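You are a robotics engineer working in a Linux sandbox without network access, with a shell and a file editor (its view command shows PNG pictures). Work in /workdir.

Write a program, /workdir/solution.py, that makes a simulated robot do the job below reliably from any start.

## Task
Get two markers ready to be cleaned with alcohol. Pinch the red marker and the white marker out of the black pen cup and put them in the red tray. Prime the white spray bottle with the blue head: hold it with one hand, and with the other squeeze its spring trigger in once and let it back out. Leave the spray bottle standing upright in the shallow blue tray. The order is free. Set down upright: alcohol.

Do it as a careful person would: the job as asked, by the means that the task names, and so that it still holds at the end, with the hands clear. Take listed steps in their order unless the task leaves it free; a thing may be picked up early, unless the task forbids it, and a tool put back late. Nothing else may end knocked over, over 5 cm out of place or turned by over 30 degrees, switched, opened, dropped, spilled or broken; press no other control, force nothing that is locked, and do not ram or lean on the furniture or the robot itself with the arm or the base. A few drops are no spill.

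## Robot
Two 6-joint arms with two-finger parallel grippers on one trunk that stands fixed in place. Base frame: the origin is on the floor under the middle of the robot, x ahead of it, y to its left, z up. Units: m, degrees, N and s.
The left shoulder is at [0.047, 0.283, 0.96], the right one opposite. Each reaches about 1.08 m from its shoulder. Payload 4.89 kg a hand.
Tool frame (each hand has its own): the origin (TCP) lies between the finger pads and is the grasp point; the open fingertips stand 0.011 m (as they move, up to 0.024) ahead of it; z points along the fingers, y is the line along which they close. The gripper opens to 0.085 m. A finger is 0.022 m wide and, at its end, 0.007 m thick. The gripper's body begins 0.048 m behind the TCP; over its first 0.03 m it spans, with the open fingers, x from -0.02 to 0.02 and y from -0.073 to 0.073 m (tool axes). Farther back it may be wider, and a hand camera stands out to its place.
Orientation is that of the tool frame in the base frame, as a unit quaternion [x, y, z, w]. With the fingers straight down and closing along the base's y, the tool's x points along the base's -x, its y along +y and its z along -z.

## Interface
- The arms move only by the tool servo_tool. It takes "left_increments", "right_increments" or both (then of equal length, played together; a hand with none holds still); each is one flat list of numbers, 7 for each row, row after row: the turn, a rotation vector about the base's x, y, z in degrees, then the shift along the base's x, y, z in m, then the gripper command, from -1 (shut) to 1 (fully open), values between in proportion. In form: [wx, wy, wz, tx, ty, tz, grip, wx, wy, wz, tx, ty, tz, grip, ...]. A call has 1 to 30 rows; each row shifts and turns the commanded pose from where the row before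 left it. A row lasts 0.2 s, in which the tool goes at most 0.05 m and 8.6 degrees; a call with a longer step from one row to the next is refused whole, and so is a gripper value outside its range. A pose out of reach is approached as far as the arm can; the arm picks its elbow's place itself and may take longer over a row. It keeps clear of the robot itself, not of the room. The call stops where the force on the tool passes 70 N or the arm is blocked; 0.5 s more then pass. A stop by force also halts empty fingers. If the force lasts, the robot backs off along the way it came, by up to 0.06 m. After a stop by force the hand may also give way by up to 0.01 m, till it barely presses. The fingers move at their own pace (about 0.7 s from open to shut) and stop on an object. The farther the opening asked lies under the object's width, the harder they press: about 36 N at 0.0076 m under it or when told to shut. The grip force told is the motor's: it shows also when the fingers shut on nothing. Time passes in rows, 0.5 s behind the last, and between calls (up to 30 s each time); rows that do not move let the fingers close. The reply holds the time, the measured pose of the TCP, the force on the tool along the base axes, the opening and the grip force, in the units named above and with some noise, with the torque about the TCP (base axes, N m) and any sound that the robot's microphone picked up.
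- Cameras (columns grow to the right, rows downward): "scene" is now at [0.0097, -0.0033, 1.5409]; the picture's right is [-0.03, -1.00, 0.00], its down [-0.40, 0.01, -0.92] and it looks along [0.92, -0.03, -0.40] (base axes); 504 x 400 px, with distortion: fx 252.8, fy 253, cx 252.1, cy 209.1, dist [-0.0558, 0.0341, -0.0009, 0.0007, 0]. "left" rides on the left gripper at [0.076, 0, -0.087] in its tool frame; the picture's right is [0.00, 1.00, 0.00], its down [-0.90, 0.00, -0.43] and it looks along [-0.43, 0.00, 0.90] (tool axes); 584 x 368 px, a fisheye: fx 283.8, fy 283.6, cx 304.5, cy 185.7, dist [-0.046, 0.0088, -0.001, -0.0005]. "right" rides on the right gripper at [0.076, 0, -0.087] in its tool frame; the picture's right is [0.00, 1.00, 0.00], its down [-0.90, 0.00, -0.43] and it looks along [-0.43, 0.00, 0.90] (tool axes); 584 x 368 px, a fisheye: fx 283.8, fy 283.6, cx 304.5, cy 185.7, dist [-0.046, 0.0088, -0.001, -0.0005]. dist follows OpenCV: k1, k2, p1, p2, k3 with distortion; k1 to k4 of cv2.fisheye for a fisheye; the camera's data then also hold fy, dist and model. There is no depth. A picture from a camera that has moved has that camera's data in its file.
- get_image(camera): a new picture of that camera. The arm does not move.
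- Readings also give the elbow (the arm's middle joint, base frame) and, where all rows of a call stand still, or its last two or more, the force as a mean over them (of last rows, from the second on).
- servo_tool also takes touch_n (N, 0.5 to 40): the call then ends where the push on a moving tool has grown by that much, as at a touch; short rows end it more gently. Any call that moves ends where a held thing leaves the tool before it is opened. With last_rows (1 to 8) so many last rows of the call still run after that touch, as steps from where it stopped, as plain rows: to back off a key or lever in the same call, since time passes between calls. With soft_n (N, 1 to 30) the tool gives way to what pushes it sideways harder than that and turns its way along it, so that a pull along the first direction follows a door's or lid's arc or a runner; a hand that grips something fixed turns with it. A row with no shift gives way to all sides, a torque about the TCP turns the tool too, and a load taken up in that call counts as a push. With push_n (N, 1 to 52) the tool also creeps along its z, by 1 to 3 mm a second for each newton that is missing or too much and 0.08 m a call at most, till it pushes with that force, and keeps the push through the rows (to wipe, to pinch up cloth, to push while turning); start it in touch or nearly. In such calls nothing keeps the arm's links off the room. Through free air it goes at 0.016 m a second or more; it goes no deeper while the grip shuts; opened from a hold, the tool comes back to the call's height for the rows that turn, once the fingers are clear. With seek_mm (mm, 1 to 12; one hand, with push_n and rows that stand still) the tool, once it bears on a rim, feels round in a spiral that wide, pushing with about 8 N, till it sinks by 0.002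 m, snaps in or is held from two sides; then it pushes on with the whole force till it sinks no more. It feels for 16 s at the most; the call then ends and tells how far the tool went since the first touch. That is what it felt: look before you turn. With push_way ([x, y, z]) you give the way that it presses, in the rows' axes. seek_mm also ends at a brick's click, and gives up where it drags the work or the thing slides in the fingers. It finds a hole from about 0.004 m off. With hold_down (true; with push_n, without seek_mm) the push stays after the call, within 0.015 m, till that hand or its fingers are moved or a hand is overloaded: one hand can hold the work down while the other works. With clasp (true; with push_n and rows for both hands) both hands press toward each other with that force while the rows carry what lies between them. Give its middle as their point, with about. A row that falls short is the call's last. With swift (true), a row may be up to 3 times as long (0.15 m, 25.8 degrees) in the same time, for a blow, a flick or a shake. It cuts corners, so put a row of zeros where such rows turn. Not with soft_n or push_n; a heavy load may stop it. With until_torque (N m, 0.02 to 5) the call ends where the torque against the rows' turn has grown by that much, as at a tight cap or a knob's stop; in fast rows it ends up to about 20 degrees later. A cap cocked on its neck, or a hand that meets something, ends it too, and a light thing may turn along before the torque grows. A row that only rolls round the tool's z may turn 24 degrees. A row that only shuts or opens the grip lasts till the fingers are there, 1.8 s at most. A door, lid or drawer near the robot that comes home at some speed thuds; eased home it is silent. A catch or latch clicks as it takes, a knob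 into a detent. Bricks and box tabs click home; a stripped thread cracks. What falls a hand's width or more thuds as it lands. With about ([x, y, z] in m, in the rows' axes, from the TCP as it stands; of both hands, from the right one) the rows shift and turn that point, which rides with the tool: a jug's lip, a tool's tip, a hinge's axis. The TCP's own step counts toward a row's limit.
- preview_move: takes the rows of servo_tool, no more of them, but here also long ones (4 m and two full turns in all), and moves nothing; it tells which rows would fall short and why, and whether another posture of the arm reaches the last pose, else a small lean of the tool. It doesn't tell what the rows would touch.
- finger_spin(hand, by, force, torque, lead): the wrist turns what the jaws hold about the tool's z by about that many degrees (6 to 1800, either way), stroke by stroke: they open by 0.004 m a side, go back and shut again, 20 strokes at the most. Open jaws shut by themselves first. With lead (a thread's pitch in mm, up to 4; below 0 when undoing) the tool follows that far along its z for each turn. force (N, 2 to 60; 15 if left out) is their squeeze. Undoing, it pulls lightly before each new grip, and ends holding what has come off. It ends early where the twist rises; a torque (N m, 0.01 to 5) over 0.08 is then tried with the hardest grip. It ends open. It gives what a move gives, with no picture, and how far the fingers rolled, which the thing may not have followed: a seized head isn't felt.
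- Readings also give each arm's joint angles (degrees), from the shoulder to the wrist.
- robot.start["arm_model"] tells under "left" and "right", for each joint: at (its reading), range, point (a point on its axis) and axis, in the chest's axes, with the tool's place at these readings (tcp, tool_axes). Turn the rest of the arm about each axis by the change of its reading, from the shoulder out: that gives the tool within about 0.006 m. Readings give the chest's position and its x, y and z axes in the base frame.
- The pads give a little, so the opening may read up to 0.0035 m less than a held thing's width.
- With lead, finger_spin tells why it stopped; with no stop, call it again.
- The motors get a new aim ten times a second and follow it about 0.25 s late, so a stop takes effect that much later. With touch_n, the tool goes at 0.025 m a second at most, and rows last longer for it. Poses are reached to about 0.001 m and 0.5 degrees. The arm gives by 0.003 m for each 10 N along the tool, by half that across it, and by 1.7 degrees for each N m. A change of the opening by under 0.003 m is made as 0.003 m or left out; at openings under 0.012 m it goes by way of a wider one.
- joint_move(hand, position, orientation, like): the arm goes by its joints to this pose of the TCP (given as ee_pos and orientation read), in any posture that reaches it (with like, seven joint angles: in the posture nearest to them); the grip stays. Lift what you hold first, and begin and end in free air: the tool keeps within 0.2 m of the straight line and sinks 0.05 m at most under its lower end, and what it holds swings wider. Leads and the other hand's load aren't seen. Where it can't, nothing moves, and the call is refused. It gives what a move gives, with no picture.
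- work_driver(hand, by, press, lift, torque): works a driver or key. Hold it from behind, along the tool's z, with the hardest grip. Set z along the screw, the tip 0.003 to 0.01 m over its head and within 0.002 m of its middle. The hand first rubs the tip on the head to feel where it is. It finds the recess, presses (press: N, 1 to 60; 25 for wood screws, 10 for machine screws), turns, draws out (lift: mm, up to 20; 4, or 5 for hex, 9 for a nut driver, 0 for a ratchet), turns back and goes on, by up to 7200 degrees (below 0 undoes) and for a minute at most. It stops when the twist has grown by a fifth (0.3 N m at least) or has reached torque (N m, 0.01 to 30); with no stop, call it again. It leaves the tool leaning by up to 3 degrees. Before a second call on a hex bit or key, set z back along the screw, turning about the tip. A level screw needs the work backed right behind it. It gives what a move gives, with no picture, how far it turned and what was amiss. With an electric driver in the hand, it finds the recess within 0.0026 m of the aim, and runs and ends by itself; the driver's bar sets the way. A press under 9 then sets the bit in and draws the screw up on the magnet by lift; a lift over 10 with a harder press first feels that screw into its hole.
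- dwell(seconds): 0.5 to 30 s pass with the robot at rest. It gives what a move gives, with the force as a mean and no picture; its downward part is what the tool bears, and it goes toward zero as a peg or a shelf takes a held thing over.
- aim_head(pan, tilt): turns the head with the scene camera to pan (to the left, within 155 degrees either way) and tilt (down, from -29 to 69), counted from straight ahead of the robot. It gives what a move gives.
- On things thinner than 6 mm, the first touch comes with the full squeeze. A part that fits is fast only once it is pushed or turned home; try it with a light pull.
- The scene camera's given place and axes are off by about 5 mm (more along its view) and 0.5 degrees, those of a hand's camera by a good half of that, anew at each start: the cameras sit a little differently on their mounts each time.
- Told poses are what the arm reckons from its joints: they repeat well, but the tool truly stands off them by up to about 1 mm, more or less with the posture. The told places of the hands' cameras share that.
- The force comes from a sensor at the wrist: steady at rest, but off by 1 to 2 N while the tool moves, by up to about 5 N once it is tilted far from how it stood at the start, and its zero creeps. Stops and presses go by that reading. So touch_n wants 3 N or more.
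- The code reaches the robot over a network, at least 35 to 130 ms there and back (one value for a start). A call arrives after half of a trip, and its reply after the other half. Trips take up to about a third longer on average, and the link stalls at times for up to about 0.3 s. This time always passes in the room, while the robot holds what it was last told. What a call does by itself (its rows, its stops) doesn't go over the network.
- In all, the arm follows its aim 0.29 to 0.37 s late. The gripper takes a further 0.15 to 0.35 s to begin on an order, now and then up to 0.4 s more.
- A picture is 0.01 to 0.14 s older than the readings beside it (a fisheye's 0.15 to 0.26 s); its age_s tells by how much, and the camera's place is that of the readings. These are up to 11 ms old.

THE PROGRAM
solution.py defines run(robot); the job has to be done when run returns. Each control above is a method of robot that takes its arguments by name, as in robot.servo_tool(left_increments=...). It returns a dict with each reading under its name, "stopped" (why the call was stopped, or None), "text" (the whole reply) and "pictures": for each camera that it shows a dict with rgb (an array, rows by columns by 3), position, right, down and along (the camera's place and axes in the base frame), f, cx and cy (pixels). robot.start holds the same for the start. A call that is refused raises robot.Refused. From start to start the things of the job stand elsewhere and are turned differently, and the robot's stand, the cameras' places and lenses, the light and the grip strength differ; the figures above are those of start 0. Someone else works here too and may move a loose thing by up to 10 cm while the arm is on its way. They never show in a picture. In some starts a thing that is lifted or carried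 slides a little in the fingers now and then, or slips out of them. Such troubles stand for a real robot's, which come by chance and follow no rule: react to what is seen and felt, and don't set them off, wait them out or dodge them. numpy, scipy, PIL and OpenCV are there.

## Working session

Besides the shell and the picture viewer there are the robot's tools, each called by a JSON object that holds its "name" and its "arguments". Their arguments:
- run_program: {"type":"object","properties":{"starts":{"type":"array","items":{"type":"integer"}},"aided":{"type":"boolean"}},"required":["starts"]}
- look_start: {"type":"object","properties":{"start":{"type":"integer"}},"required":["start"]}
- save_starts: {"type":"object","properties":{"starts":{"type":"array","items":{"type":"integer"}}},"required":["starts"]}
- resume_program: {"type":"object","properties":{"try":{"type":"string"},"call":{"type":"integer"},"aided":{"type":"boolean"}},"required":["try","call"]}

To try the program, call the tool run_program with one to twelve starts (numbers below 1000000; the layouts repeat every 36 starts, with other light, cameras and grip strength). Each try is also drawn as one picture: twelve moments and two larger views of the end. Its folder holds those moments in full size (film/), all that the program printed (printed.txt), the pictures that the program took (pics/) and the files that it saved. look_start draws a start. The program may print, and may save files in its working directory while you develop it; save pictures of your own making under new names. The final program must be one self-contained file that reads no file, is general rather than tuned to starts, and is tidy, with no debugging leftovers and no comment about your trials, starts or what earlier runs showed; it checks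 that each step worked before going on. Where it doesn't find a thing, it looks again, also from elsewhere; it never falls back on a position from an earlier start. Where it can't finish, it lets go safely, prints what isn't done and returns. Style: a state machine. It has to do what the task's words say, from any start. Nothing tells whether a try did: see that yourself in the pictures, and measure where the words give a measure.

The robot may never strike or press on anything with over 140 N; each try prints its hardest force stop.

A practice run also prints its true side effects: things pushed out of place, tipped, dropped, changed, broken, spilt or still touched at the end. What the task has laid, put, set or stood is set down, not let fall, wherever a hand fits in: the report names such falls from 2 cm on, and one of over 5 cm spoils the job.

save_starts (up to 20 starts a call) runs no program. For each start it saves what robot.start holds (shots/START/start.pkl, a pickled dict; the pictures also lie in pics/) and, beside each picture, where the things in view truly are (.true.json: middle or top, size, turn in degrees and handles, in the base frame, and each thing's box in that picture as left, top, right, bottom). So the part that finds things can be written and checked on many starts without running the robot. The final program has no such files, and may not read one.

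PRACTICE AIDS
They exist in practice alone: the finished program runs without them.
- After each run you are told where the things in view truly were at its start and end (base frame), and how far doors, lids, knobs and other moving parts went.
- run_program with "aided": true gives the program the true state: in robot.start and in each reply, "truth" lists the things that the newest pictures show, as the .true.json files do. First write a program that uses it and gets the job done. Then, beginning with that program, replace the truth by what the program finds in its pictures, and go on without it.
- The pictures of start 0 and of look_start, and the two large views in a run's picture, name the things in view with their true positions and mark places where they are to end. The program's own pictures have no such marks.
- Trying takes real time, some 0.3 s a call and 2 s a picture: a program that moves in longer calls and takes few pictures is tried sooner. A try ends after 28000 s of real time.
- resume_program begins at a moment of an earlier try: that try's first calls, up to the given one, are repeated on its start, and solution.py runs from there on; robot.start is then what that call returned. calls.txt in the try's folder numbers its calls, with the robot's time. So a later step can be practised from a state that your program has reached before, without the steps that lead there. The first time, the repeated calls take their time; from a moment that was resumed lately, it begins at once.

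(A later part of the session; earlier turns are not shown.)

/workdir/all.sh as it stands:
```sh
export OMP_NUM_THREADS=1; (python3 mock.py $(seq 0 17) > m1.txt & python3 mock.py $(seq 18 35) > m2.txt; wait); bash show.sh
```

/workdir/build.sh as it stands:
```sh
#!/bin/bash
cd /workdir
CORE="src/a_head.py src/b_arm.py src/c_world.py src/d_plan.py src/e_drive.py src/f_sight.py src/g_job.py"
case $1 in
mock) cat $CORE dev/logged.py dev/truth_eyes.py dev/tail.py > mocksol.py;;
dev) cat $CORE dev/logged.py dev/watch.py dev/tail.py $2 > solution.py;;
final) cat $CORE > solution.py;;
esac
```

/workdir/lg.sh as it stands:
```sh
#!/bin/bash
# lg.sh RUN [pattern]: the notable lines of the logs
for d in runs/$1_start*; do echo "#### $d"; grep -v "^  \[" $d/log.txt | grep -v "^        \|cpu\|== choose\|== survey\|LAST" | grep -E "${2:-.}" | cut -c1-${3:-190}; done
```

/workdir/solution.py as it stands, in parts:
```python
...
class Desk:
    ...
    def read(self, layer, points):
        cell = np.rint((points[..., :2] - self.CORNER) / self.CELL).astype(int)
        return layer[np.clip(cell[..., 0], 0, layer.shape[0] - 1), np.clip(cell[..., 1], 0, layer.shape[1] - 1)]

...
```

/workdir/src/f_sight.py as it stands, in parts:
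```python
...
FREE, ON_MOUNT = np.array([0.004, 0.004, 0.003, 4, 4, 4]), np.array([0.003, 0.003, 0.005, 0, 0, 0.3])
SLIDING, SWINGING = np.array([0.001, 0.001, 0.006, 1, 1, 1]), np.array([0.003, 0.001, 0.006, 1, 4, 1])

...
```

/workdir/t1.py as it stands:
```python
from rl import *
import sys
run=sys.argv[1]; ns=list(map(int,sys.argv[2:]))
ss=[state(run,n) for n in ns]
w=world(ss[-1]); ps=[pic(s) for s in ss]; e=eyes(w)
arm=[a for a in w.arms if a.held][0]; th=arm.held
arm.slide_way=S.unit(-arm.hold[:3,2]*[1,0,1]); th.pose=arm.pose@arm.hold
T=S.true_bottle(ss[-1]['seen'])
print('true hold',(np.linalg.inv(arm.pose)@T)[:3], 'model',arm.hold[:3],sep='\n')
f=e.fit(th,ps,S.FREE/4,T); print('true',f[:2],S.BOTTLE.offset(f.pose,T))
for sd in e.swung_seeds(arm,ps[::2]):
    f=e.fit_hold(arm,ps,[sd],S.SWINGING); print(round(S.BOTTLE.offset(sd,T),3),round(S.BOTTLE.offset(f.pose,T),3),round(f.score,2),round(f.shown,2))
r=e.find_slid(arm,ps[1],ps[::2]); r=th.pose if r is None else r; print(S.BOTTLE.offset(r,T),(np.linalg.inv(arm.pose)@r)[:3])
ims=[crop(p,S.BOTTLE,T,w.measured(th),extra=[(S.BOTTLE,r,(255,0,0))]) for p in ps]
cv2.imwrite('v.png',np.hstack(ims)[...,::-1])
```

View /workdir/v.png

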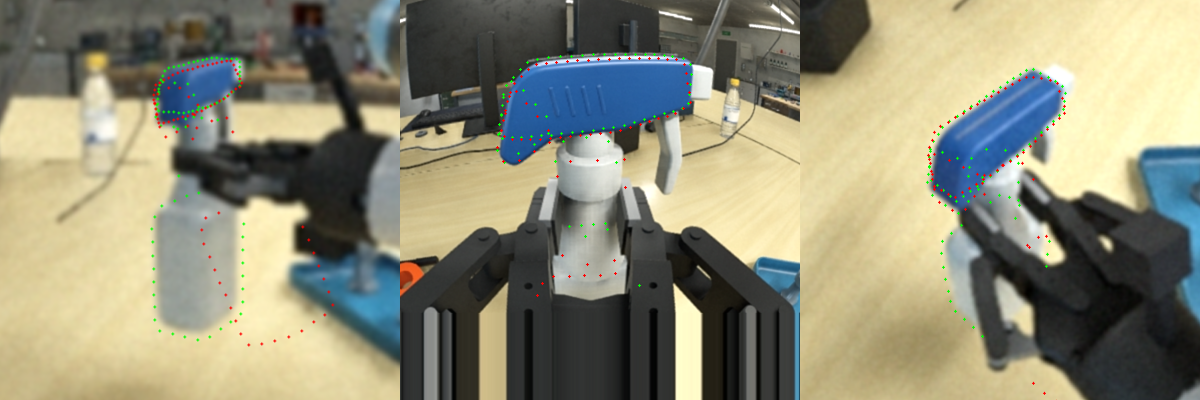

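```bash
cd /workdir && export OMP_NUM_THREADS=1 ONLY=1; SW="[.003,.001,.006,1,4,3]" python3 ts.py 014 013 015 | cut -c1-60 > a.txt;  SW="[.004,.0015,.006,1,4,5]" python3 ts.py 014 013 015 | cut -c1-60 > b.txt; paste a.txt b.txt | awk -F'\t' '{split($2,p," spray "); split(p[2],q," "); split($1,r," spray "); split(r[2],s," "); print r[1], s[1], "->", s[2], q[2]}'
```

```text
116 cases; mean time 0.7327586206896551  ->  
014_start68 [136, 137] 108 -> 7 7
014_start68 [143, 144] 112 -> 5 6
014_start68 [143, 144, 147] 111 -> 6 8
014_start68 [154, 155] 68 -> 4 4
014_start68 [154, 155, 157] 67 -> 10 11
014_start68 [201, 202] 24 -> 2 2
014_start68 [201, 202, 205] 23 -> 2 2
013_start58 [153, 154] 8 -> None None
013_start61 [156, 157] 10 -> None None
013_start62 [157, 158] 9 -> None None
013_start66 [147, 148] 16 -> 2 2
013_start66 [147, 148, 150] 17 -> 2 2
013_start68 [178, 179] 37 -> 7 7
015_start70 [186, 187] 33 -> 5 5
015_start70 [186, 187, 190] 33 -> 2 2
015_start71 [187, 188] 8 -> None None
015_start74 [119, 120] 44 -> 6 6
015_start74 [119, 120, 122] 44 -> 5 5
015_start74 [130, 131] 27 -> 6 7
015_start74 [130, 131, 133] 27 -> 7 7
015_start74 [263, 264] 8 -> None None
015_start74 [274, 275] 10 -> 5 5
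015_start74 [274, 275, 277] 11 -> 5 5
```

```bash
cd /workdir && sed -i 's/np.array(\[0.003, 0.001, 0.006, 1, 4, 1\])/np.array([0.003, 0.001, 0.006, 1, 4, 3])/' src/f_sight.py && grep -n "^SLIDING" src/f_sight.py && python3 t1.py 015_start71 187 188 | head -9; python3 t1.py 015_start74 263 264 | head -9; ./build.sh mock; bash all.sh 2>&1 | cut -c1-150 | awk '{print $1,$2,$4, gsub(/put_a/,"put_a"), ($0 ~ /no way|Not done|not/ ? $0 : "")}' | tr '\n' ';'
```

```text
199:SLIDING, SWINGING = np.array([0.001, 0.001, 0.006, 1, 1, 1]), np.array([0.003, 0.001, 0.006, 1, 4, 3])
true hold
[[-0.023 -0.001  1.    -0.081]
 [-0.005  1.     0.001 -0.001]
 [-1.    -0.005 -0.023  0.009]]
model
[[ 0.     0.     1.    -0.075]
 [ 0.     1.     0.    -0.   ]
 [-1.     0.    -0.     0.008]]
true (np.float32(0.42659298), 0.6875) 0.0028956716511967374
true hold
[[-0.042  0.001  0.999 -0.079]
 [-0.003  1.    -0.002 -0.   ]
 [-0.999 -0.003 -0.042  0.012]]
model
[[ 0.     0.     1.    -0.075]
 [ 0.     1.     0.    -0.   ]
 [-1.     0.    -0.     0.008]]
true (np.float32(0.504567), 0.6538461538461539) 0.0045301592150481605
0 10s 386s 0 ;1 10s 402s 0 ;2 12s 462s 1 ;3 16s 427s 1 ;4 12s 453s 1 ;5 19s 511s 2 ;6 22s 522s 2 ;7 12s 434s 1 ;8 10s 366s 0 ;9 18s 457s 1 ;10 13s 443s 1 ;11 13s 465s 1 ;12 18s 530s 2 ;13 13s 464s 1 ;14 10s 350s 0 ;15 17s 445s 1 ;16 17s 450s 1 ;17 9s 362s 0 ;18 20s 446s 1 ;19 11s 457s 1 ;20 12s 453s 1 ;21 12s 458s 1 ;22 9s 378s 0 ;23 11s 482s 1 ;24 11s 370s 0 ;25 12s 456s 1 ;26 10s 452s 1 ;27 13s 460s 1 ;28 11s 461s 1 ;29 17s 461s 1 ;30 11s 488s 1 ;31 9s 374s 0 ;32 10s 381s 0 ;33 13s 469s 1 ;34 17s 448s 1 ;35 12s 476s 1 ;
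```

```bash
cd /workdir && ./build.sh dev && python3 -c "import ast;ast.parse(open('solution.py').read())"
```

```text
(no output)
```

{"name": "run_program", "arguments": {"starts": [76,77,78,79,80,81,82,83,84,85,86,87], "aided": false}}

```text
start 76: the program ran to its end; ended at 551 s after 177 calls; force stops 0; side effects: none; picture: runs/016_start76/film.png
truly, at the start (base frame, m): alcohol sprayer middle [0.97, 0.206, 1.156], turned -82.0 degrees; alcohol sprayer trigger middle [0.966, 0.236, 1.217], turned to -0.0 degrees (shut 0.0, open 20.0); marker pen middle [0.874, 0.18, 1.129], turned 0.0 degrees; red tray middle [0.796, 0.39, 1.067], turned -170.0 degrees; marker pen middle [0.853, 0.192, 1.129], turned 0.0 degrees
truly, at the end (base frame, m): alcohol sprayer middle [0.984, -0.262, 1.16], turned -16.0 degrees; alcohol sprayer trigger middle [0.955, -0.253, 1.221], turned to -0.0 degrees (shut 0.0, open 20.0); drip tray top [0.995, -0.253, 1.054], turned 68.0 degrees; marker pen middle [0.8, 0.366, 1.061], turned 100.0 degrees; red tray middle [0.796, 0.39, 1.067], turned -170.0 degrees; marker pen middle [0.792, 0.404, 1.061], turned -83.0 degrees
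truly, parts that move: alcohol sprayer trigger turns from 0 (shut) to 20 (open) degrees: -0 at the start, -0 to 20 on the way, -0 at the end
Both markers lie in the red tray, and the primed spray bottle stands in the blue tray.

start 77: the program ran to its end; ended at 618 s after 204 calls; force stops 0; side effects: none; picture: runs/016_start77/film.png
truly, at the start (base frame, m): alcohol sprayer middle [0.989, 0.047, 1.156], turned 1.0 degrees; alcohol sprayer trigger middle [0.959, 0.046, 1.217], turned to -0.0 degrees (shut 0.0, open 20.0); drip tray top [0.781, -0.42, 1.054], turned -19.0 degrees; marker pen middle [0.774, 0.18, 1.129], turned 0.0 degrees; red tray middle [0.736, 0.387, 1.067], turned 154.0 degrees; marker pen middle [0.753, 0.192, 1.129], turned 0.0 degrees; pen cup middle [0.76, 0.18, 1.097], turned 0.0 degrees
truly, at the end (base frame, m): alcohol sprayer middle [0.766, -0.424, 1.16], turned 61.0 degrees; alcohol sprayer trigger middle [0.752, -0.451, 1.221], turned to -0.0 degrees (shut 0.0, open 20.0); drip tray top [0.781, -0.42, 1.054], turned -19.0 degrees; marker pen middle [0.745, 0.407, 1.061], turned 67.0 degrees; red tray middle [0.736, 0.387, 1.067], turned 154.0 degrees; marker pen middle [0.726, 0.368, 1.061], turned -117.0 degrees
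truly, parts that move: alcohol sprayer trigger turns from 0 (shut) to 20 (open) degrees: -0 at the start, -0 to 20 on the way, -0 at the end
Both markers lie in the red tray, and the primed spray bottle stands in the blue tray.

start 78: the program ran to its end; ended at 533 s after 179 calls; force stops 0; side effects: none; picture: runs/016_start78/film.png
truly, at the start (base frame, m): alcohol sprayer middle [0.79, -0.043, 1.156], turned -65.0 degrees; alcohol sprayer trigger middle [0.778, -0.015, 1.217], turned to -0.0 degrees (shut 0.0, open 20.0); drip tray top [0.692, -0.22, 1.054], turned -17.0 degrees; marker pen middle [0.774, 0.18, 1.129], turned 0.0 degrees; red tray middle [0.572, 0.371, 1.067], turned 8.0 degrees; marker pen middle [0.753, 0.192, 1.129], turned 0.0 degrees
truly, at the end (base frame, m): alcohol sprayer middle [0.698, -0.191, 1.16], turned -122.0 degrees; alcohol sprayer trigger middle [0.714, -0.166, 1.221], turned to -0.0 degrees (shut 0.0, open 20.0); drip tray top [0.692, -0.22, 1.054], turned -17.0 degrees; marker pen middle [0.574, 0.353, 1.061], turned 95.0 degrees; red tray middle [0.572, 0.371, 1.067], turned 8.0 degrees; marker pen middle [0.57, 0.393, 1.061], turned 97.0 degrees
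truly, parts that move: alcohol sprayer trigger turns from 0 (shut) to 20 (open) degrees: -0 at the start, -0 to 20 on the way, -0 at the end
Both markers lie in the red tray, and the primed spray bottle stands in the blue tray.

start 79: the program ran to its end; ended at 535 s after 181 calls; force stops 0; side effects: none; picture: runs/016_start79/film.png
truly, at the start (base frame, m): alcohol sprayer middle [0.89, -0.069, 1.156], turned 74.0 degrees; alcohol sprayer trigger middle [0.882, -0.098, 1.217], turned to -0.0 degrees (shut 0.0, open 20.0); marker pen middle [0.774, 0.13, 1.129], turned 0.0 degrees; red tray middle [0.687, 0.404, 1.067], turned -30.0 degrees; marker pen middle [0.753, 0.142, 1.129], turned 0.0 degrees
truly, at the end (base frame, m): alcohol sprayer middle [0.947, -0.291, 1.16], turned 35.0 degrees; alcohol sprayer trigger middle [0.922, -0.308, 1.221], turned to -0.0 degrees (shut 0.0, open 20.0); drip tray top [0.95, -0.278, 1.054], turned 125.0 degrees; marker pen middle [0.675, 0.387, 1.061], turned 63.0 degrees; red tray middle [0.688, 0.404, 1.067], turned -30.0 degrees; marker pen middle [0.698, 0.425, 1.061], turned -121.0 degrees
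truly, parts that move: alcohol sprayer trigger turns from 0 (shut) to 20 (open) degrees: -0 at the start, -0 to 20 on the way, -0 at the end
Both markers lie in the red tray, and the primed spray bottle stands in the blue tray.

start 80: the program ran to its end; ended at 467 s after 161 calls; force stops 0; side effects: none; picture: runs/016_start80/film.png
truly, at the start (base frame, m): alcohol sprayer middle [0.809, -0.085, 1.156], turned 62.0 degrees; alcohol sprayer trigger middle [0.795, -0.112, 1.217], turned to -0.0 degrees (shut 0.0, open 20.0); drip tray top [0.701, -0.292, 1.054], turned -80.0 degrees; marker pen middle [0.874, 0.13, 1.129], turned 0.0 degrees; red tray middle [0.735, 0.447, 1.067], turned 66.0 degrees; marker pen middle [0.853, 0.142, 1.129], turned 0.0 degrees; wet resin figure middle [0.691, -0.233, 1.08], turned 100.0 degrees
truly, at the end (base frame, m): alcohol sprayer middle [0.693, -0.285, 1.16], turned 10.0 degrees; alcohol sprayer trigger middle [0.663, -0.29, 1.221], turned to -0.0 degrees (shut 0.0, open 20.0); drip tray top [0.701, -0.292, 1.054], turned -80.0 degrees; marker pen middle [0.749, 0.438, 1.061], turned -28.0 degrees; red tray middle [0.735, 0.447, 1.067], turned 66.0 degrees; marker pen middle [0.715, 0.455, 1.061], turned 155.0 degrees
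truly, parts that move: alcohol sprayer trigger turns from 0 (shut) to 20 (open) degrees: -0 at the start, -0 to 20 on the way, -0 at the end
Both markers lie in the red tray, and the primed spray bottle stands in the blue tray.

start 81: the program ran to its end; ended at 714 s after 234 calls; force stops 0; side effects: none; picture: runs/016_start81/film.png
truly, at the start (base frame, m): alcohol sprayer middle [0.618, 0.014, 1.156], turned -162.0 degrees; drip tray top [0.752, -0.476, 1.054], turned -17.0 degrees; marker pen middle [0.774, 0.13, 1.129], turned 0.0 degrees; red tray middle [0.844, 0.491, 1.067], turned 43.0 degrees; marker pen middle [0.753, 0.142, 1.129], turned 0.0 degrees
truly, at the end (base frame, m): alcohol sprayer middle [0.737, -0.465, 1.16], turned -98.0 degrees; alcohol sprayer trigger middle [0.741, -0.436, 1.221], turned to -0.0 degrees (shut 0.0, open 20.0); drip tray top [0.752, -0.476, 1.054], turned -17.0 degrees; marker pen middle [0.832, 0.503, 1.061], turned 134.0 degrees; red tray middle [0.844, 0.491, 1.067], turned 43.0 degrees; marker pen middle [0.858, 0.474, 1.061], turned -48.0 degrees
truly, parts that move: alcohol sprayer trigger turns from 0 (shut) to 20 (open) degrees: -0 at the start, -0 to 20 on the way, -0 at the end
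Both markers lie in the red tray, and the primed spray bottle stands in the blue tray.

start 82: the program ran to its end; ended at 532 s after 183 calls; force stops 0; side effects: none; picture: runs/016_start82/film.png
truly, at the start (base frame, m): alcohol sprayer middle [1.003, -0.151, 1.156], turned 175.0 degrees; drip tray top [0.822, -0.161, 1.054], turned -95.0 degrees; marker pen middle [0.824, 0.13, 1.129], turned 0.0 degrees; red tray middle [0.603, 0.321, 1.067], turned -60.0 degrees; marker pen middle [0.803, 0.142, 1.129], turned 0.0 degrees
truly, at the end (base frame, m): alcohol sprayer middle [0.829, -0.154, 1.16], turned 167.0 degrees; alcohol sprayer trigger middle [0.858, -0.16, 1.221], turned to -0.0 degrees (shut 0.0, open 20.0); drip tray top [0.822, -0.161, 1.054], turned -95.0 degrees; marker pen middle [0.585, 0.311, 1.061], turned 32.0 degrees; red tray middle [0.603, 0.321, 1.067], turned -60.0 degrees; marker pen middle [0.621, 0.33, 1.061], turned 29.0 degrees
truly, parts that move: alcohol sprayer trigger turns from 0 (shut) to 20 (open) degrees: -0 at the start, -0 to 20 on the way, -0 at the end
Both markers lie in the red tray, and the primed spray bottle stands in the blue tray.

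start 83: the program ran to its end; ended at 524 s after 179 calls; force stops 0; side effects: none; picture: runs/016_start83/film.png
truly, at the start (base frame, m): alcohol sprayer middle [0.909, 0.225, 1.156], turned -102.0 degrees; alcohol sprayer trigger middle [0.915, 0.254, 1.217], turned to -0.0 degrees (shut 0.0, open 20.0); drip tray top [0.725, -0.295, 1.054], turned -160.0 degrees; marker pen middle [0.824, 0.18, 1.129], turned 0.0 degrees; red tray middle [0.709, 0.376, 1.067], turned -128.0 degrees; marker pen middle [0.803, 0.192, 1.129], turned 0.0 degrees
truly, at the end (base frame, m): alcohol sprayer middle [0.738, -0.3, 1.16], turned 118.0 degrees; alcohol sprayer trigger middle [0.752, -0.327, 1.221], turned to -0.0 degrees (shut 0.0, open 20.0); drip tray top [0.725, -0.295, 1.054], turned -160.0 degrees; marker pen middle [0.728, 0.361, 1.061], turned 144.0 degrees; red tray middle [0.709, 0.376, 1.067], turned -128.0 degrees; marker pen middle [0.688, 0.393, 1.061], turned -39.0 degrees
truly, parts that move: alcohol sprayer trigger turns from 0 (shut) to 20 (open) degrees: -0 at the start, -0 to 20 on the way, -0 at the end
Both markers lie in the red tray, and the primed spray bottle stands in the blue tray.

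start 84: the program ran to its end; ended at 551 s after 188 calls; force stops 0; side effects: none; picture: runs/016_start84/film.png
truly, at the start (base frame, m): alcohol sprayer middle [0.421, -0.461, 1.156], turned -88.0 degrees; alcohol sprayer trigger middle [0.42, -0.431, 1.217], turned to -0.0 degrees (shut 0.0, open 20.0); drip tray top [0.55, -0.824, 1.054], turned -92.0 degrees; marker pen middle [0.675, -0.42, 1.129], turned -45.0 degrees; red tray middle [0.95, -0.233, 1.067], turned -13.0 degrees; marker pen middle [0.668, -0.396, 1.129], turned -45.0 degrees; pen cup middle [0.665, -0.41, 1.097], turned -45.0 degrees; wet resin figure middle [0.553, -0.764, 1.08], turned 88.0 degrees
truly, at the end (base frame, m): alcohol sprayer middle [0.56, -0.819, 1.16], turned -24.0 degrees; alcohol sprayer trigger middle [0.533, -0.806, 1.221], turned to -0.0 degrees (shut 0.0, open 20.0); drip tray top [0.55, -0.824, 1.054], turned -92.0 degrees; marker pen middle [0.947, -0.247, 1.061], turned 77.0 degrees; red tray middle [0.952, -0.229, 1.067], turned -14.0 degrees; marker pen middle [0.953, -0.213, 1.061], turned -108.0 degrees
truly, parts that move: alcohol sprayer trigger turns from 0 (shut) to 20 (open) degrees: -0 at the start, -0 to 20 on the way, -0 at the end
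Both markers lie in the red tray, and the primed spray bottle stands in the blue tray.

start 85: the program ran to its end; ended at 690 s after 218 calls; force stops 0; side effects: none; picture: runs/016_start85/film.png
truly, at the start (base frame, m): alcohol sprayer middle [0.944, 0.038, 1.156], turned -5.0 degrees; alcohol sprayer trigger middle [0.914, 0.041, 1.217], turned to -0.0 degrees (shut 0.0, open 20.0); drip tray top [0.672, -0.152, 1.054], turned -108.0 degrees; marker pen middle [0.874, 0.13, 1.129], turned 0.0 degrees; red tray middle [0.956, 0.338, 1.067], turned -153.0 degrees; marker pen middle [0.853, 0.142, 1.129], turned 0.0 degrees; wet resin figure middle [0.659, -0.19, 1.08], turned 72.0 degrees; wet resin figure middle [0.691, -0.095, 1.08], turned 72.0 degrees; drip tray middle [0.672, -0.152, 1.062], turned -108.0 degrees
truly, at the end (base frame, m): alcohol sprayer middle [0.663, -0.137, 1.16], turned -25.0 degrees; alcohol sprayer trigger middle [0.636, -0.124, 1.221], turned to -0.0 degrees (shut 0.0, open 20.0); drip tray top [0.672, -0.152, 1.054], turned -108.0 degrees; marker pen middle [0.948, 0.353, 1.061], turned 119.0 degrees; red tray middle [0.956, 0.338, 1.067], turned -153.0 degrees; marker pen middle [0.966, 0.32, 1.061], turned -65.0 degrees
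truly, parts that move: alcohol sprayer trigger turns from 0 (shut) to 20 (open) degrees: -0 at the start, -0 to 20 on the way, -0 at the end
Both markers lie in the red tray, and the primed spray bottle stands in the blue tray.

start 86: the program ran to its end; ended at 538 s after 187 calls; force stops 0; side effects: none; picture: runs/016_start86/film.png
truly, at the start (base frame, m): alcohol sprayer middle [0.636, 0.068, 1.156], turned 47.0 degrees; alcohol sprayer trigger middle [0.615, 0.046, 1.217], turned to -0.0 degrees (shut 0.0, open 20.0); marker pen middle [0.774, 0.18, 1.129], turned 0.0 degrees; red tray middle [0.783, 0.432, 1.067], turned 96.0 degrees; marker pen middle [0.753, 0.192, 1.129], turned 0.0 degrees
truly, at the end (base frame, m): alcohol sprayer middle [0.883, -0.226, 1.16], turned -27.0 degrees; alcohol sprayer trigger middle [0.856, -0.213, 1.221], turned to -0.0 degrees (shut 0.0, open 20.0); drip tray top [0.884, -0.239, 1.054], turned -123.0 degrees; marker pen middle [0.804, 0.435, 1.061], turned 2.0 degrees; red tray middle [0.783, 0.432, 1.067], turned 96.0 degrees; marker pen middle [0.761, 0.43, 1.061], turned 5.0 degrees
truly, parts that move: alcohol sprayer trigger turns from 0 (shut) to 20 (open) degrees: -0 at the start, -0 to 20 on the way, -0 at the end
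Both markers lie in the red tray, and the primed spray bottle stands in the blue tray.

start 87: the program ran to its end; ended at 538 s after 188 calls; force stops 0; side effects: none; picture: runs/016_start87/film.png
truly, at the start (base frame, m): alcohol sprayer middle [0.755, -0.086, 1.156], turned 56.0 degrees; alcohol sprayer trigger middle [0.738, -0.11, 1.217], turned to -0.0 degrees (shut 0.0, open 20.0); marker pen middle [0.774, 0.18, 1.129], turned 0.0 degrees; red tray middle [0.688, 0.432, 1.067], turned 87.0 degrees; marker pen middle [0.753, 0.192, 1.129], turned 0.0 degrees; pen cup middle [0.76, 0.18, 1.097], turned 0.0 degrees
truly, at the end (base frame, m): alcohol sprayer middle [0.899, -0.277, 1.16], turned -118.0 degrees; alcohol sprayer trigger middle [0.912, -0.251, 1.221], turned to -0.0 degrees (shut 0.0, open 20.0); drip tray top [0.907, -0.286, 1.054], turned -12.0 degrees; marker pen middle [0.664, 0.433, 1.061], turned 8.0 degrees; red tray middle [0.688, 0.432, 1.067], turned 88.0 degrees; marker pen middle [0.708, 0.431, 1.061], turned 176.0 degrees
truly, parts that move: alcohol sprayer trigger turns from 0 (shut) to 20 (open) degrees: -0 at the start, -0 to 20 on the way, -0 at the end
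Both markers lie in the red tray, and the primed spray bottle stands in the blue tray.
```

```bash
cd /workdir && ./lg.sh 016 "SETBACK|hold slide [1-9]|moved\? .* True|^grip" 110 | sed 's/#### runs.016_//' | tr '\n' ' ' | sed 's/start/\nstart/g' | cut -c1-520; for d in runs/016_*; do grep -c "heard: click" $d/log.txt; done | tr '\n' ' '; grep -h "TEXT" runs/016_*/log.txt | cut -c1-45 | sort | uniq -c
```

```text
start76 gripl137/-165 gripr75/180   * hold slide 11 here 0.46 slid 0.47 swung 0.52 dist [0.48, 0.1] spray bottle [0.993, -0.269, 1.12] z[0.03, 0 
start77 gripr137/-165 gripr75/180 gripr75/90 
start78 gripr75/-90 gripr75/0 
start79 gripl75/90 gripr75/180 
start80   * hold slide 41 here 0.27 slid 0.33 swung 0.42 dist [0.63, 0.15] red marker [0.744, 0.431, 1.104] z[-0.38, -   * hold slide 42 here 0.26 slid 0.32 swung 0.41 dist [0.63, 0.63, 0.15] red marker [0.745, 0.432, 1.105] z[-0   * hold slide 16 here 0.35 slid 0.55 swung 0.59 dist [0.64, 0.15] red marker [0.756, 0.454, 1.121] z[-0.4, -0   * hold slide 24 here 0.26 slid 0.43 swung 0.50 dist [0.63, 0.63, 0.14] red marker [0.752, 0.445, 1.127] z[-0 gripr75/180 
start81 gripr75/0   * hold slide 33 here 0.10 slid 0.41 swung 0.50 dist [0.25, 0.14] spray bottle [0.646, -0.124, 1.059] z[0.02,   * hold slide 30 here 0.04 slid 0.44 swung 0.48 dist [0.25, 0.39, 0.13] spray bottle [0.64, -0.13, 1.059] z[0 gripr75/0 gripr137/-45   * hold slide 11 here 0.29 slid 0.50 swung 0.51 dist [0.63, 0.16] spray bottle [0.742, -0.473, 1.108] z[-0.01   * hold slide 11 here 0.17 slid 0.44 swung 0.46 dist [0.63, 0.3, 0.16] spray bottle [0.742, -0.473, 1.108] z[ 
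start82 gripr137/15 gripr75/0 
start83 gripl137/-60 gripl75/0 
start84   * hold slide 84 here 0.43 slid 0.49 swung 0.50 dist [0.52, 0.25] red marker [1.027, -0.267, 1.125] z[-0.97,  gripr75/180 gripr75/180 
start85 gripl137/180 gripl75/180   * hold slide 40 here 0.10 slid 0.44 swung 0.44 dist [0.26, 0.12] spray bottle [0.701, 0.111, 1.051] z[-0.0,    * hold slide 39 here 0.08 slid 0.48 swung 0.48 dist [0.26, 0.32, 0.12] spray bottle [0.701, 0.11, 1.052] z[- gripl75/180 
start86 gripr75/180   * hold slide 45 here 0.06 slid 0.21 swung 0.41 dist [0.25, 0.14] spray bottle [0.707, -0.038, 1.049] z[0.02,   * hold slide 45 here 0.05 slid 0.35 swung 0.43 dist [0.25, 0.49, 0.14] spray bottle [0.704, -0.034, 1.049] z gripr75/180 
start87 gripr75/180 gripr75/-90   * hold slide 26 here 0.41 slid 0.40 swung 0.51 dist [0.47, 0.14] spray bottle [0.903, -0.285, 1.119] z[-0.08   * hold slide 25 here 0.45 slid 0.45 swung 0.56 dist [0.47, 0.62, 0.14] spray bottle [0.903, -0.284, 1.118] z 
1 1 1 1 1 1 1 1 1 1 1 1      12         TEXT ['heard: click'] ['stopped', 'te
```

View /workdir/runs/016_start81/film.png

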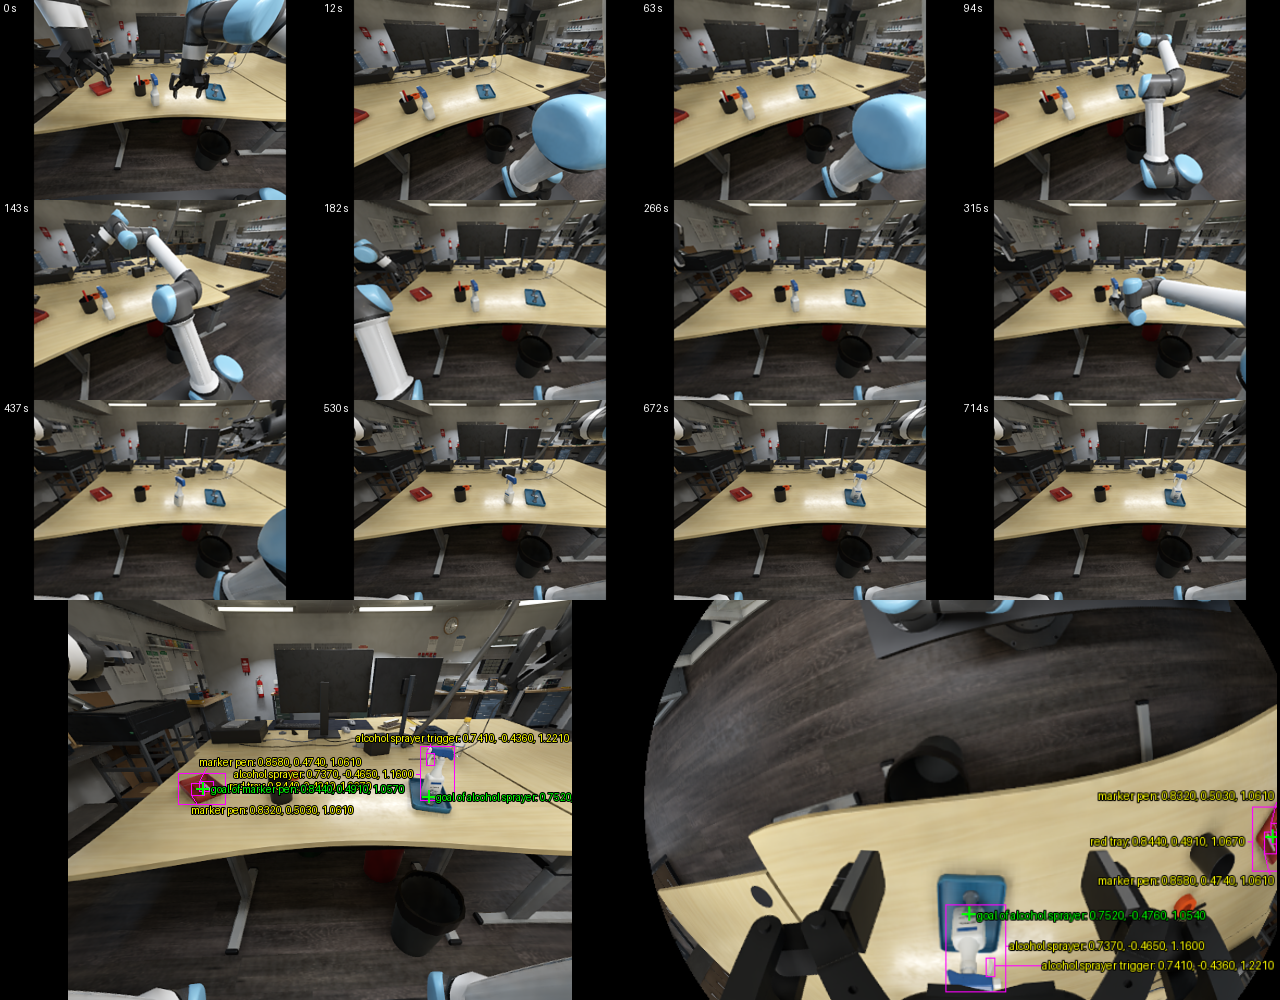

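{"name": "run_program", "arguments": {"starts": [76,80,84,87], "aided": true}}

```text
start 76: the program ran to its end; ended at 535 s after 173 calls; force stops 0; side effects: none; picture: runs/017_start76/film.png
truly, at the start (base frame, m): alcohol sprayer middle [0.97, 0.206, 1.156], turned -82.0 degrees; alcohol sprayer trigger middle [0.966, 0.236, 1.217], turned to -0.0 degrees (shut 0.0, open 20.0); marker pen middle [0.874, 0.18, 1.129], turned 0.0 degrees; red tray middle [0.796, 0.39, 1.067], turned -170.0 degrees; marker pen middle [0.853, 0.192, 1.129], turned 0.0 degrees
truly, at the end (base frame, m): alcohol sprayer middle [0.982, -0.259, 1.16], turned -24.0 degrees; alcohol sprayer trigger middle [0.954, -0.247, 1.221], turned to -0.0 degrees (shut 0.0, open 20.0); drip tray top [0.995, -0.253, 1.054], turned 68.0 degrees; marker pen middle [0.799, 0.366, 1.061], turned 100.0 degrees; red tray middle [0.796, 0.39, 1.067], turned -170.0 degrees; marker pen middle [0.793, 0.404, 1.061], turned -82.0 degrees
truly, parts that move: alcohol sprayer trigger turns from 0 (shut) to 20 (open) degrees: -0 at the start, -0 to 20 on the way, -0 at the end
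Both markers lie in the red tray, and the primed spray bottle stands in the blue tray.

start 80: the program ran to its end; ended at 904 s after 270 calls; force stops 0; side effects: solvent tipped; solvent was dropped, not set down; picture: runs/017_start80/film.png
truly, at the start (base frame, m): alcohol sprayer middle [0.809, -0.085, 1.156], turned 62.0 degrees; alcohol sprayer trigger middle [0.795, -0.112, 1.217], turned to -0.0 degrees (shut 0.0, open 20.0); drip tray top [0.701, -0.292, 1.054], turned -80.0 degrees; marker pen middle [0.874, 0.13, 1.129], turned 0.0 degrees; red tray middle [0.735, 0.447, 1.067], turned 66.0 degrees; marker pen middle [0.853, 0.142, 1.129], turned 0.0 degrees; wet resin figure middle [0.691, -0.233, 1.08], turned 100.0 degrees
truly, at the end (base frame, m): alcohol sprayer middle [1.035, -0.326, 1.075], turned -129.0 degrees; alcohol sprayer trigger middle [1.101, -0.341, 1.075], turned to -0.0 degrees (shut 0.0, open 20.0); drip tray top [0.702, -0.293, 1.054], turned -81.0 degrees; marker pen middle [0.752, 0.439, 1.061], turned -25.0 degrees; red tray middle [0.735, 0.446, 1.067], turned 66.0 degrees; marker pen middle [0.721, 0.456, 1.061], turned 155.0 degrees
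truly, parts that move: alcohol sprayer trigger turns from 0 (shut) to 20 (open) degrees: -0 at the start, -0 to 20 on the way, -0 at the end
STAND_BOTTLE: the spray bottle slipped out of the right hand
MEASURE: the left arm did not arrive: stopped in row 4 (right hand): the held thing left the tool; the commanded pose is now the measured one
MEASURE: the right arm did not arrive: it fell short
SURVEY: the right arm did not arrive: it fell short
MEASURE: the spray bottle is not where it should be
TAKE_BOTTLE: there is no way to grip the bottle
TAKE_BOTTLE: there is no way to grip the bottle
TAKE_BOTTLE: there is no way to grip the bottle
TAKE_BOTTLE: there is no way to grip the bottle
TAKE_BOTTLE: there is no way to grip the bottle
TAKE_BOTTLE: there is no way to grip the bottle
TAKE_BOTTLE: there is no way to grip the bottle
TAKE_BOTTLE: there is no way to grip the bottle
TAKE_BOTTLE: there is no way to grip the bottle
TAKE_BOTTLE: there is no way to grip the bottle
Not done: the spray bottle does not stand in the blue tray.

start 84: the program ran to its end; ended at 818 s after 285 calls; force stops 0; side effects: none; picture: runs/017_start84/film.png
truly, at the start (base frame, m): alcohol sprayer middle [0.421, -0.461, 1.156], turned -88.0 degrees; alcohol sprayer trigger middle [0.42, -0.431, 1.217], turned to -0.0 degrees (shut 0.0, open 20.0); drip tray top [0.55, -0.824, 1.054], turned -92.0 degrees; marker pen middle [0.675, -0.42, 1.129], turned -45.0 degrees; red tray middle [0.95, -0.233, 1.067], turned -13.0 degrees; marker pen middle [0.668, -0.396, 1.129], turned -45.0 degrees; pen cup middle [0.665, -0.41, 1.097], turned -45.0 degrees; wet resin figure middle [0.553, -0.764, 1.08], turned 88.0 degrees
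truly, at the end (base frame, m): alcohol sprayer middle [0.562, -0.819, 1.16], turned -25.0 degrees; alcohol sprayer trigger middle [0.534, -0.806, 1.221], turned to -0.0 degrees (shut 0.0, open 20.0); drip tray top [0.55, -0.824, 1.054], turned -92.0 degrees; marker pen middle [0.943, -0.267, 1.061], turned 75.0 degrees; red tray middle [0.952, -0.23, 1.067], turned -14.0 degrees; marker pen middle [0.954, -0.213, 1.061], turned -106.0 degrees
truly, parts that move: alcohol sprayer trigger turns from 0 (shut) to 20 (open) degrees: -0 at the start, -0 to 20 on the way, -0 at the end
LAY_MARKER: the red marker touched something above the floor of the red tray
Both markers lie in the red tray, and the primed spray bottle stands in the blue tray.

start 87: the program ran to its end; ended at 541 s after 188 calls; force stops 0; side effects: none; picture: runs/017_start87/film.png
truly, at the start (base frame, m): alcohol sprayer middle [0.755, -0.086, 1.156], turned 56.0 degrees; alcohol sprayer trigger middle [0.738, -0.11, 1.217], turned to -0.0 degrees (shut 0.0, open 20.0); marker pen middle [0.774, 0.18, 1.129], turned 0.0 degrees; red tray middle [0.688, 0.432, 1.067], turned 87.0 degrees; marker pen middle [0.753, 0.192, 1.129], turned 0.0 degrees; pen cup middle [0.76, 0.18, 1.097], turned 0.0 degrees
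truly, at the end (base frame, m): alcohol sprayer middle [0.9, -0.277, 1.16], turned -116.0 degrees; alcohol sprayer trigger middle [0.913, -0.25, 1.221], turned to -0.0 degrees (shut 0.0, open 20.0); drip tray top [0.907, -0.286, 1.054], turned -12.0 degrees; marker pen middle [0.668, 0.433, 1.061], turned 176.0 degrees; red tray middle [0.688, 0.432, 1.067], turned 87.0 degrees; marker pen middle [0.71, 0.43, 1.061], turned 176.0 degrees
truly, parts that move: alcohol sprayer trigger turns from 0 (shut) to 20 (open) degrees: -0 at the start, -0 to 20 on the way, -0 at the end
Both markers lie in the red tray, and the primed spray bottle stands in the blue tray.
```

```bash
cd /workdir && sed -n '/== stand_bottle/,$p' runs/017_start80/log.txt | grep -v "LAST\|cpu\|== choose" | cut -c1-250 | head -64
```

```text
== stand_bottle
  [126] servo_tool t=352.9 [('l', 18)] L[0.5144, 0.0288, 1.3145] 0.0851/0.1 R[0.7173, 0.0068, 1.1646] 0.0499/34.8 
        HOLD [-3, 0, 2] F[-0.6, 0.1, 1.6]
  [127] servo_tool t=354.9 [('r', 17)] L[0.5144, 0.0288, 1.3146] 0.0851/0.1 R[0.7438, -0.1108, 1.188] 0.0253/2.2 stopped in row 8 (right hand): the held thing left the tool
        alcohol s [0.755, -0.071, 1.156] y77.0 t0  | HOLD [-58, -29, 32] F[-0.4, 0.7, 4.4]
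  [128] dwell t=357.0 [] L[0.5144, 0.0288, 1.3146] 0.0851/0.0 R[0.744, -0.1106, 1.1876] 0.0067/35.2 
        alcohol s [0.739, -0.077, 1.157] y120.0 t1  | HOLD [-60, -32, 15] F[0.0, -0.1, 5.0]
SETBACK the spray bottle slipped out of the right hand
== recover
  [129] servo_tool t=361.8 [('r', 20)] L[0.5144, 0.0288, 1.3146] 0.0851/0.0 R[0.6675, -0.1546, 1.2037] 0.0067/34.7 
        alcohol s [0.664, -0.125, 1.17] y121.0 t7 
== survey
  [130] servo_tool t=366.1 [('l', 18)] L[0.5474, 0.4117, 1.5307] 0.0851/0.1 R[0.6676, -0.1544, 1.2029] 0.0067/34.9 
        alcohol s [0.664, -0.125, 1.169] y121.0 t7 
  [131] servo_tool t=368.3 [('r', 7)] L[0.5475, 0.4115, 1.5307] 0.0851/0.1 R[0.6419, -0.2082, 1.2827] 0.0067/35.1 
        alcohol s [0.639, -0.179, 1.249] y121.0 t7 
  [132] servo_tool t=371.8 [('r', 14)] L[0.5474, 0.4115, 1.5307] 0.0851/0.1 R[0.5473, -0.4118, 1.5305] 0.0/26.0 
        alcohol s [0.565, -0.399, 1.499] y61.0 t16 
  [133] aim_head t=373.0 [] L[0.5474, 0.4115, 1.5307] 0.0851/0.1 R[0.5473, -0.4122, 1.5308] 0.0/26.3 
        alcohol s [0.556, -0.418, 1.495] y61.0 t42 
  [134] get_image scene
        alcohol s [0.562, -0.406, 1.496] y61.0 t25 
  * locate spray bottle [0.759, -0.101, 1.05] z[0.0, -0.0, 1.0] y-150 - ERR [216, 335, -346] off 525
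== measure
  [135] servo_tool t=380.1 [('l', 20)] L[0.5888, 0.3674, 1.4918] 0.0851/0.1 R[0.5471, -0.4121, 1.5305] 0.0/29.3 stopped in row 4 (right hand): the held thing left the tool
        alcohol s [0.561, -0.408, 1.496] y60.0 t27 
  [136] dwell t=382.3 [] L[0.5891, 0.3675, 1.4917] 0.0851/0.0 R[0.5474, -0.4123, 1.53] 0.0/28.5 
        alcohol s [0.56, -0.409, 1.495] y60.0 t27 
SETBACK the left arm did not arrive: stopped in row 4 (right hand): the held thing left the tool; the commanded pose is now the measured one
== recover
== survey
  [137] servo_tool t=384.4 [('l', 7)] L[0.5469, 0.4121, 1.5312] 0.0851/0.0 R[0.5473, -0.4122, 1.53] 0.0/29.2 
        alcohol s [0.56, -0.41, 1.495] y60.0 t29 
  [138] aim_head t=385.6 [] L[0.5471, 0.4119, 1.5311] 0.0851/0.2 R[0.5473, -0.4123, 1.53] 0.0/26.3 
        alcohol s [0.558, -0.413, 1.494] y59.0 t33 
  [139] get_image scene
        alcohol s [0.56, -0.411, 1.495] y59.0 t30 
  * locate spray bottle [0.759, -0.101, 1.05] z[0.0, -0.0, 1.0] y-150 - ERR [223, 348, -348] off 538
== measure
  [140] servo_tool t=395.1 [('r', 7)] L[0.5471, 0.4119, 1.5311] 0.0851/0.0 R[0.5474, -0.4123, 1.5299] 0.0851/0.1 
        alcohol s [0.566, -0.366, 1.461] y72.0 t11 
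  [141] servo_tool t=399.1 [('r', 16)] L[0.5462, 0.4125, 1.5314] 0.0851/0.0 R[0.6055, -0.1827, 1.2262] 0.0864/2.9 
        alcohol s [0.583, -0.151, 1.172] y114.0 t22  | drip tray [0.701, -0.292, 1.063] y-80.0 t0  | wet resin [0.708, -0.332, 1.08] y100.0 t0 
SETBACK the right arm did not arrive: it fell short
== recover
== survey
  [142] servo_tool t=403.1 [('r', 16)] L[0.547, 0.4115, 1.5308] 0.0851/0.0 R[0.5517, -0.415, 1.5184] 0.0851/0.1 
        alcohol s [0.572, -0.367, 1.449] y67.0 t9 
SETBACK the right arm did not arrive: it fell short
== recover
== survey
  [143] aim_head t=404.2 [] L[0.547, 0.4115, 1.5308] 0.0851/0.0 R[0.5518, -0.4149, 1.5183] 0.0851/0.0 
  [144] get_image scene
        alcohol s [0.572, -0.366, 1.449] y67.0 t9 
  * locate spray bottle [0.759, -0.101, 1.05] z[0.0, -0.0, 1.0] y-150 - ERR [184, 271, -293] off 439
== measure
  [145] servo_tool t=414.3 [('r', 16)] L[0.5469, 0.4117, 1.5308] 0.0851/0.0 R[0.6098, -0.186, 1.214] 0.0851/0.1 
        alcohol s [0.577, -0.146, 1.146] y108.0 t16  | wet resin [0.692, -0.234, 1.08] y100.0 t0  | drip tray [0.702, -0.293, 1.062] y-81.0 t0  | wet resin [0.708, -0.332, 1.08] y99.0 t0 
  [146] get_image right
  [147] servo_tool t=416.7 [('r', 7)] L[0.547, 0.4116, 1.5308] 0.0851/0.0 R[0.6098, -0.1861, 1.2944] 0.0851/0.0 
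        alcohol s [0.585, -0.146, 1.226] y110.0 t14  | wet resin [0.692, -0.234, 1.08] y99.0 t0  | wet resin [0.709, -0.332, 1.08] y99.0 t0 
  [148] servo_tool t=423.0 [('r', 28)] L[0.547, 0.4117, 1.5308] 0.0851/0.1 R[0.7543, -0.2266, 1.5777] 0.0851/0.8 
        alcohol s [0.84, -0.27, 1.615] y19.0 t120 
  [149] servo_tool t=429.1 [('r', 27)] L[0.547, 0.4116, 1.5308] 0.0851/0.0 R[0.7516, -0.2674, 1.2148] 0.0851/0.0 
```

```bash
cd /workdir && ./lg.sh 017 "SETBACK (the red|the white)|hold slide [1-9]|hold .* off (1[0-9]|[2-9][0-9]|[0-9]{3})$" 200
```

```text
#### runs/017_start76
  * hold slide 0 here 0.45 slid 0.47 swung 0.47 dist [0.29, 0.1] spray bottle [0.972, 0.195, 1.09] z[0.0, 0.0, 1.0] y101 - ERR [1, -1, 1] off 11
#### runs/017_start80
  * hold slide 4 here 0.63 slid 0.83 swung 0.86 dist [0.48, 0.13] white marker [0.721, 0.458, 1.122] z[0.4, 0.91, 0.0] y156 - ERR [1, 4, 8] off 9
#### runs/017_start84
  * hold slide 37 here 0.44 slid 0.56 swung 0.56 dist [0.5, 0.2] red marker [0.982, -0.256, 1.125] z[-0.97, 0.23, 0.0] y76 - ERR [34, -8, 2] off 35
  * hold slide 35 here 0.37 slid 0.44 swung 0.43 dist [0.5, 0.66, 0.2] red marker [0.98, -0.255, 1.125] z[-0.97, 0.23, 0.0] y76 - ERR [32, -8, 2] off 33
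  * hold slide 35 here 0.30 slid 0.45 swung 0.56 dist [0.3, 0.18] red marker [0.914, -0.247, 1.116] z[-0.96, 0.24, 0.1] y76 - ERR [2, -3, -2] off 4
  * hold slide 0 here 0.21 slid 0.38 swung 0.42 dist [0.31, 0.38, 0.2] red marker [0.944, -0.252, 1.123] z[-0.97, 0.23, -0.0] y77 - ERR [32, -8, 5] off 34
SETBACK the red marker touched something above the floor of the red tray
  * hold slide 37 here 0.30 slid 0.51 swung 0.59 dist [0.3, 0.17] red marker [0.911, -0.246, 1.144] z[-0.96, 0.24, 0.11] y76 - ERR [-1, -2, -1] off 2
  * hold slide 37 here 0.26 slid 0.48 swung 0.56 dist [0.3, 0.37, 0.17] red marker [0.912, -0.247, 1.144] z[-0.96, 0.24, 0.12] y76 - ERR [0, -3, -1] off 3
  * hold slide 16 here 0.45 slid 0.45 swung 0.50 dist [0.48, 0.14] spray bottle [0.417, -0.483, 1.094] z[0.02, 0.07, 1.0] y87 - ERR [-3, -10, 5] off 14
  * hold slide 40 here 0.09 slid 0.34 swung 0.35 dist [0.25, 0.13] spray bottle [0.61, -0.25, 1.05] z[-0.0, 0.0, 1.0] y-165 - ERR [2, -1, 0] off 3
  * hold slide 39 here 0.07 slid 0.40 swung 0.40 dist [0.25, 0.49, 0.13] spray bottle [0.61, -0.25, 1.051] z[-0.0, 0.0, 1.0] y-165 - ERR [2, -1, 1] off 3
#### runs/017_start87
  * hold slide 25 here 0.42 slid 0.40 swung 0.52 dist [0.47, 0.14] spray bottle [0.903, -0.285, 1.119] z[-0.09, 0.01, 1.0] y92 - ERR [6, 2, 1] off 26
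  * hold slide 25 here 0.48 slid 0.48 swung 0.57 dist [0.47, 0.62, 0.13] spray bottle [0.9, -0.286, 1.118] z[-0.07, 0.0, 1.0] y93 - ERR [4, 1, 0] off 26
  * hold slide 0 here 0.57 slid 0.58 swung 0.60 dist [0.62, 0.13] spray bottle [0.896, -0.286, 1.119] z[0.0, 0.0, 1.0] y78 - ERR [4, 0, 0] off 26
```

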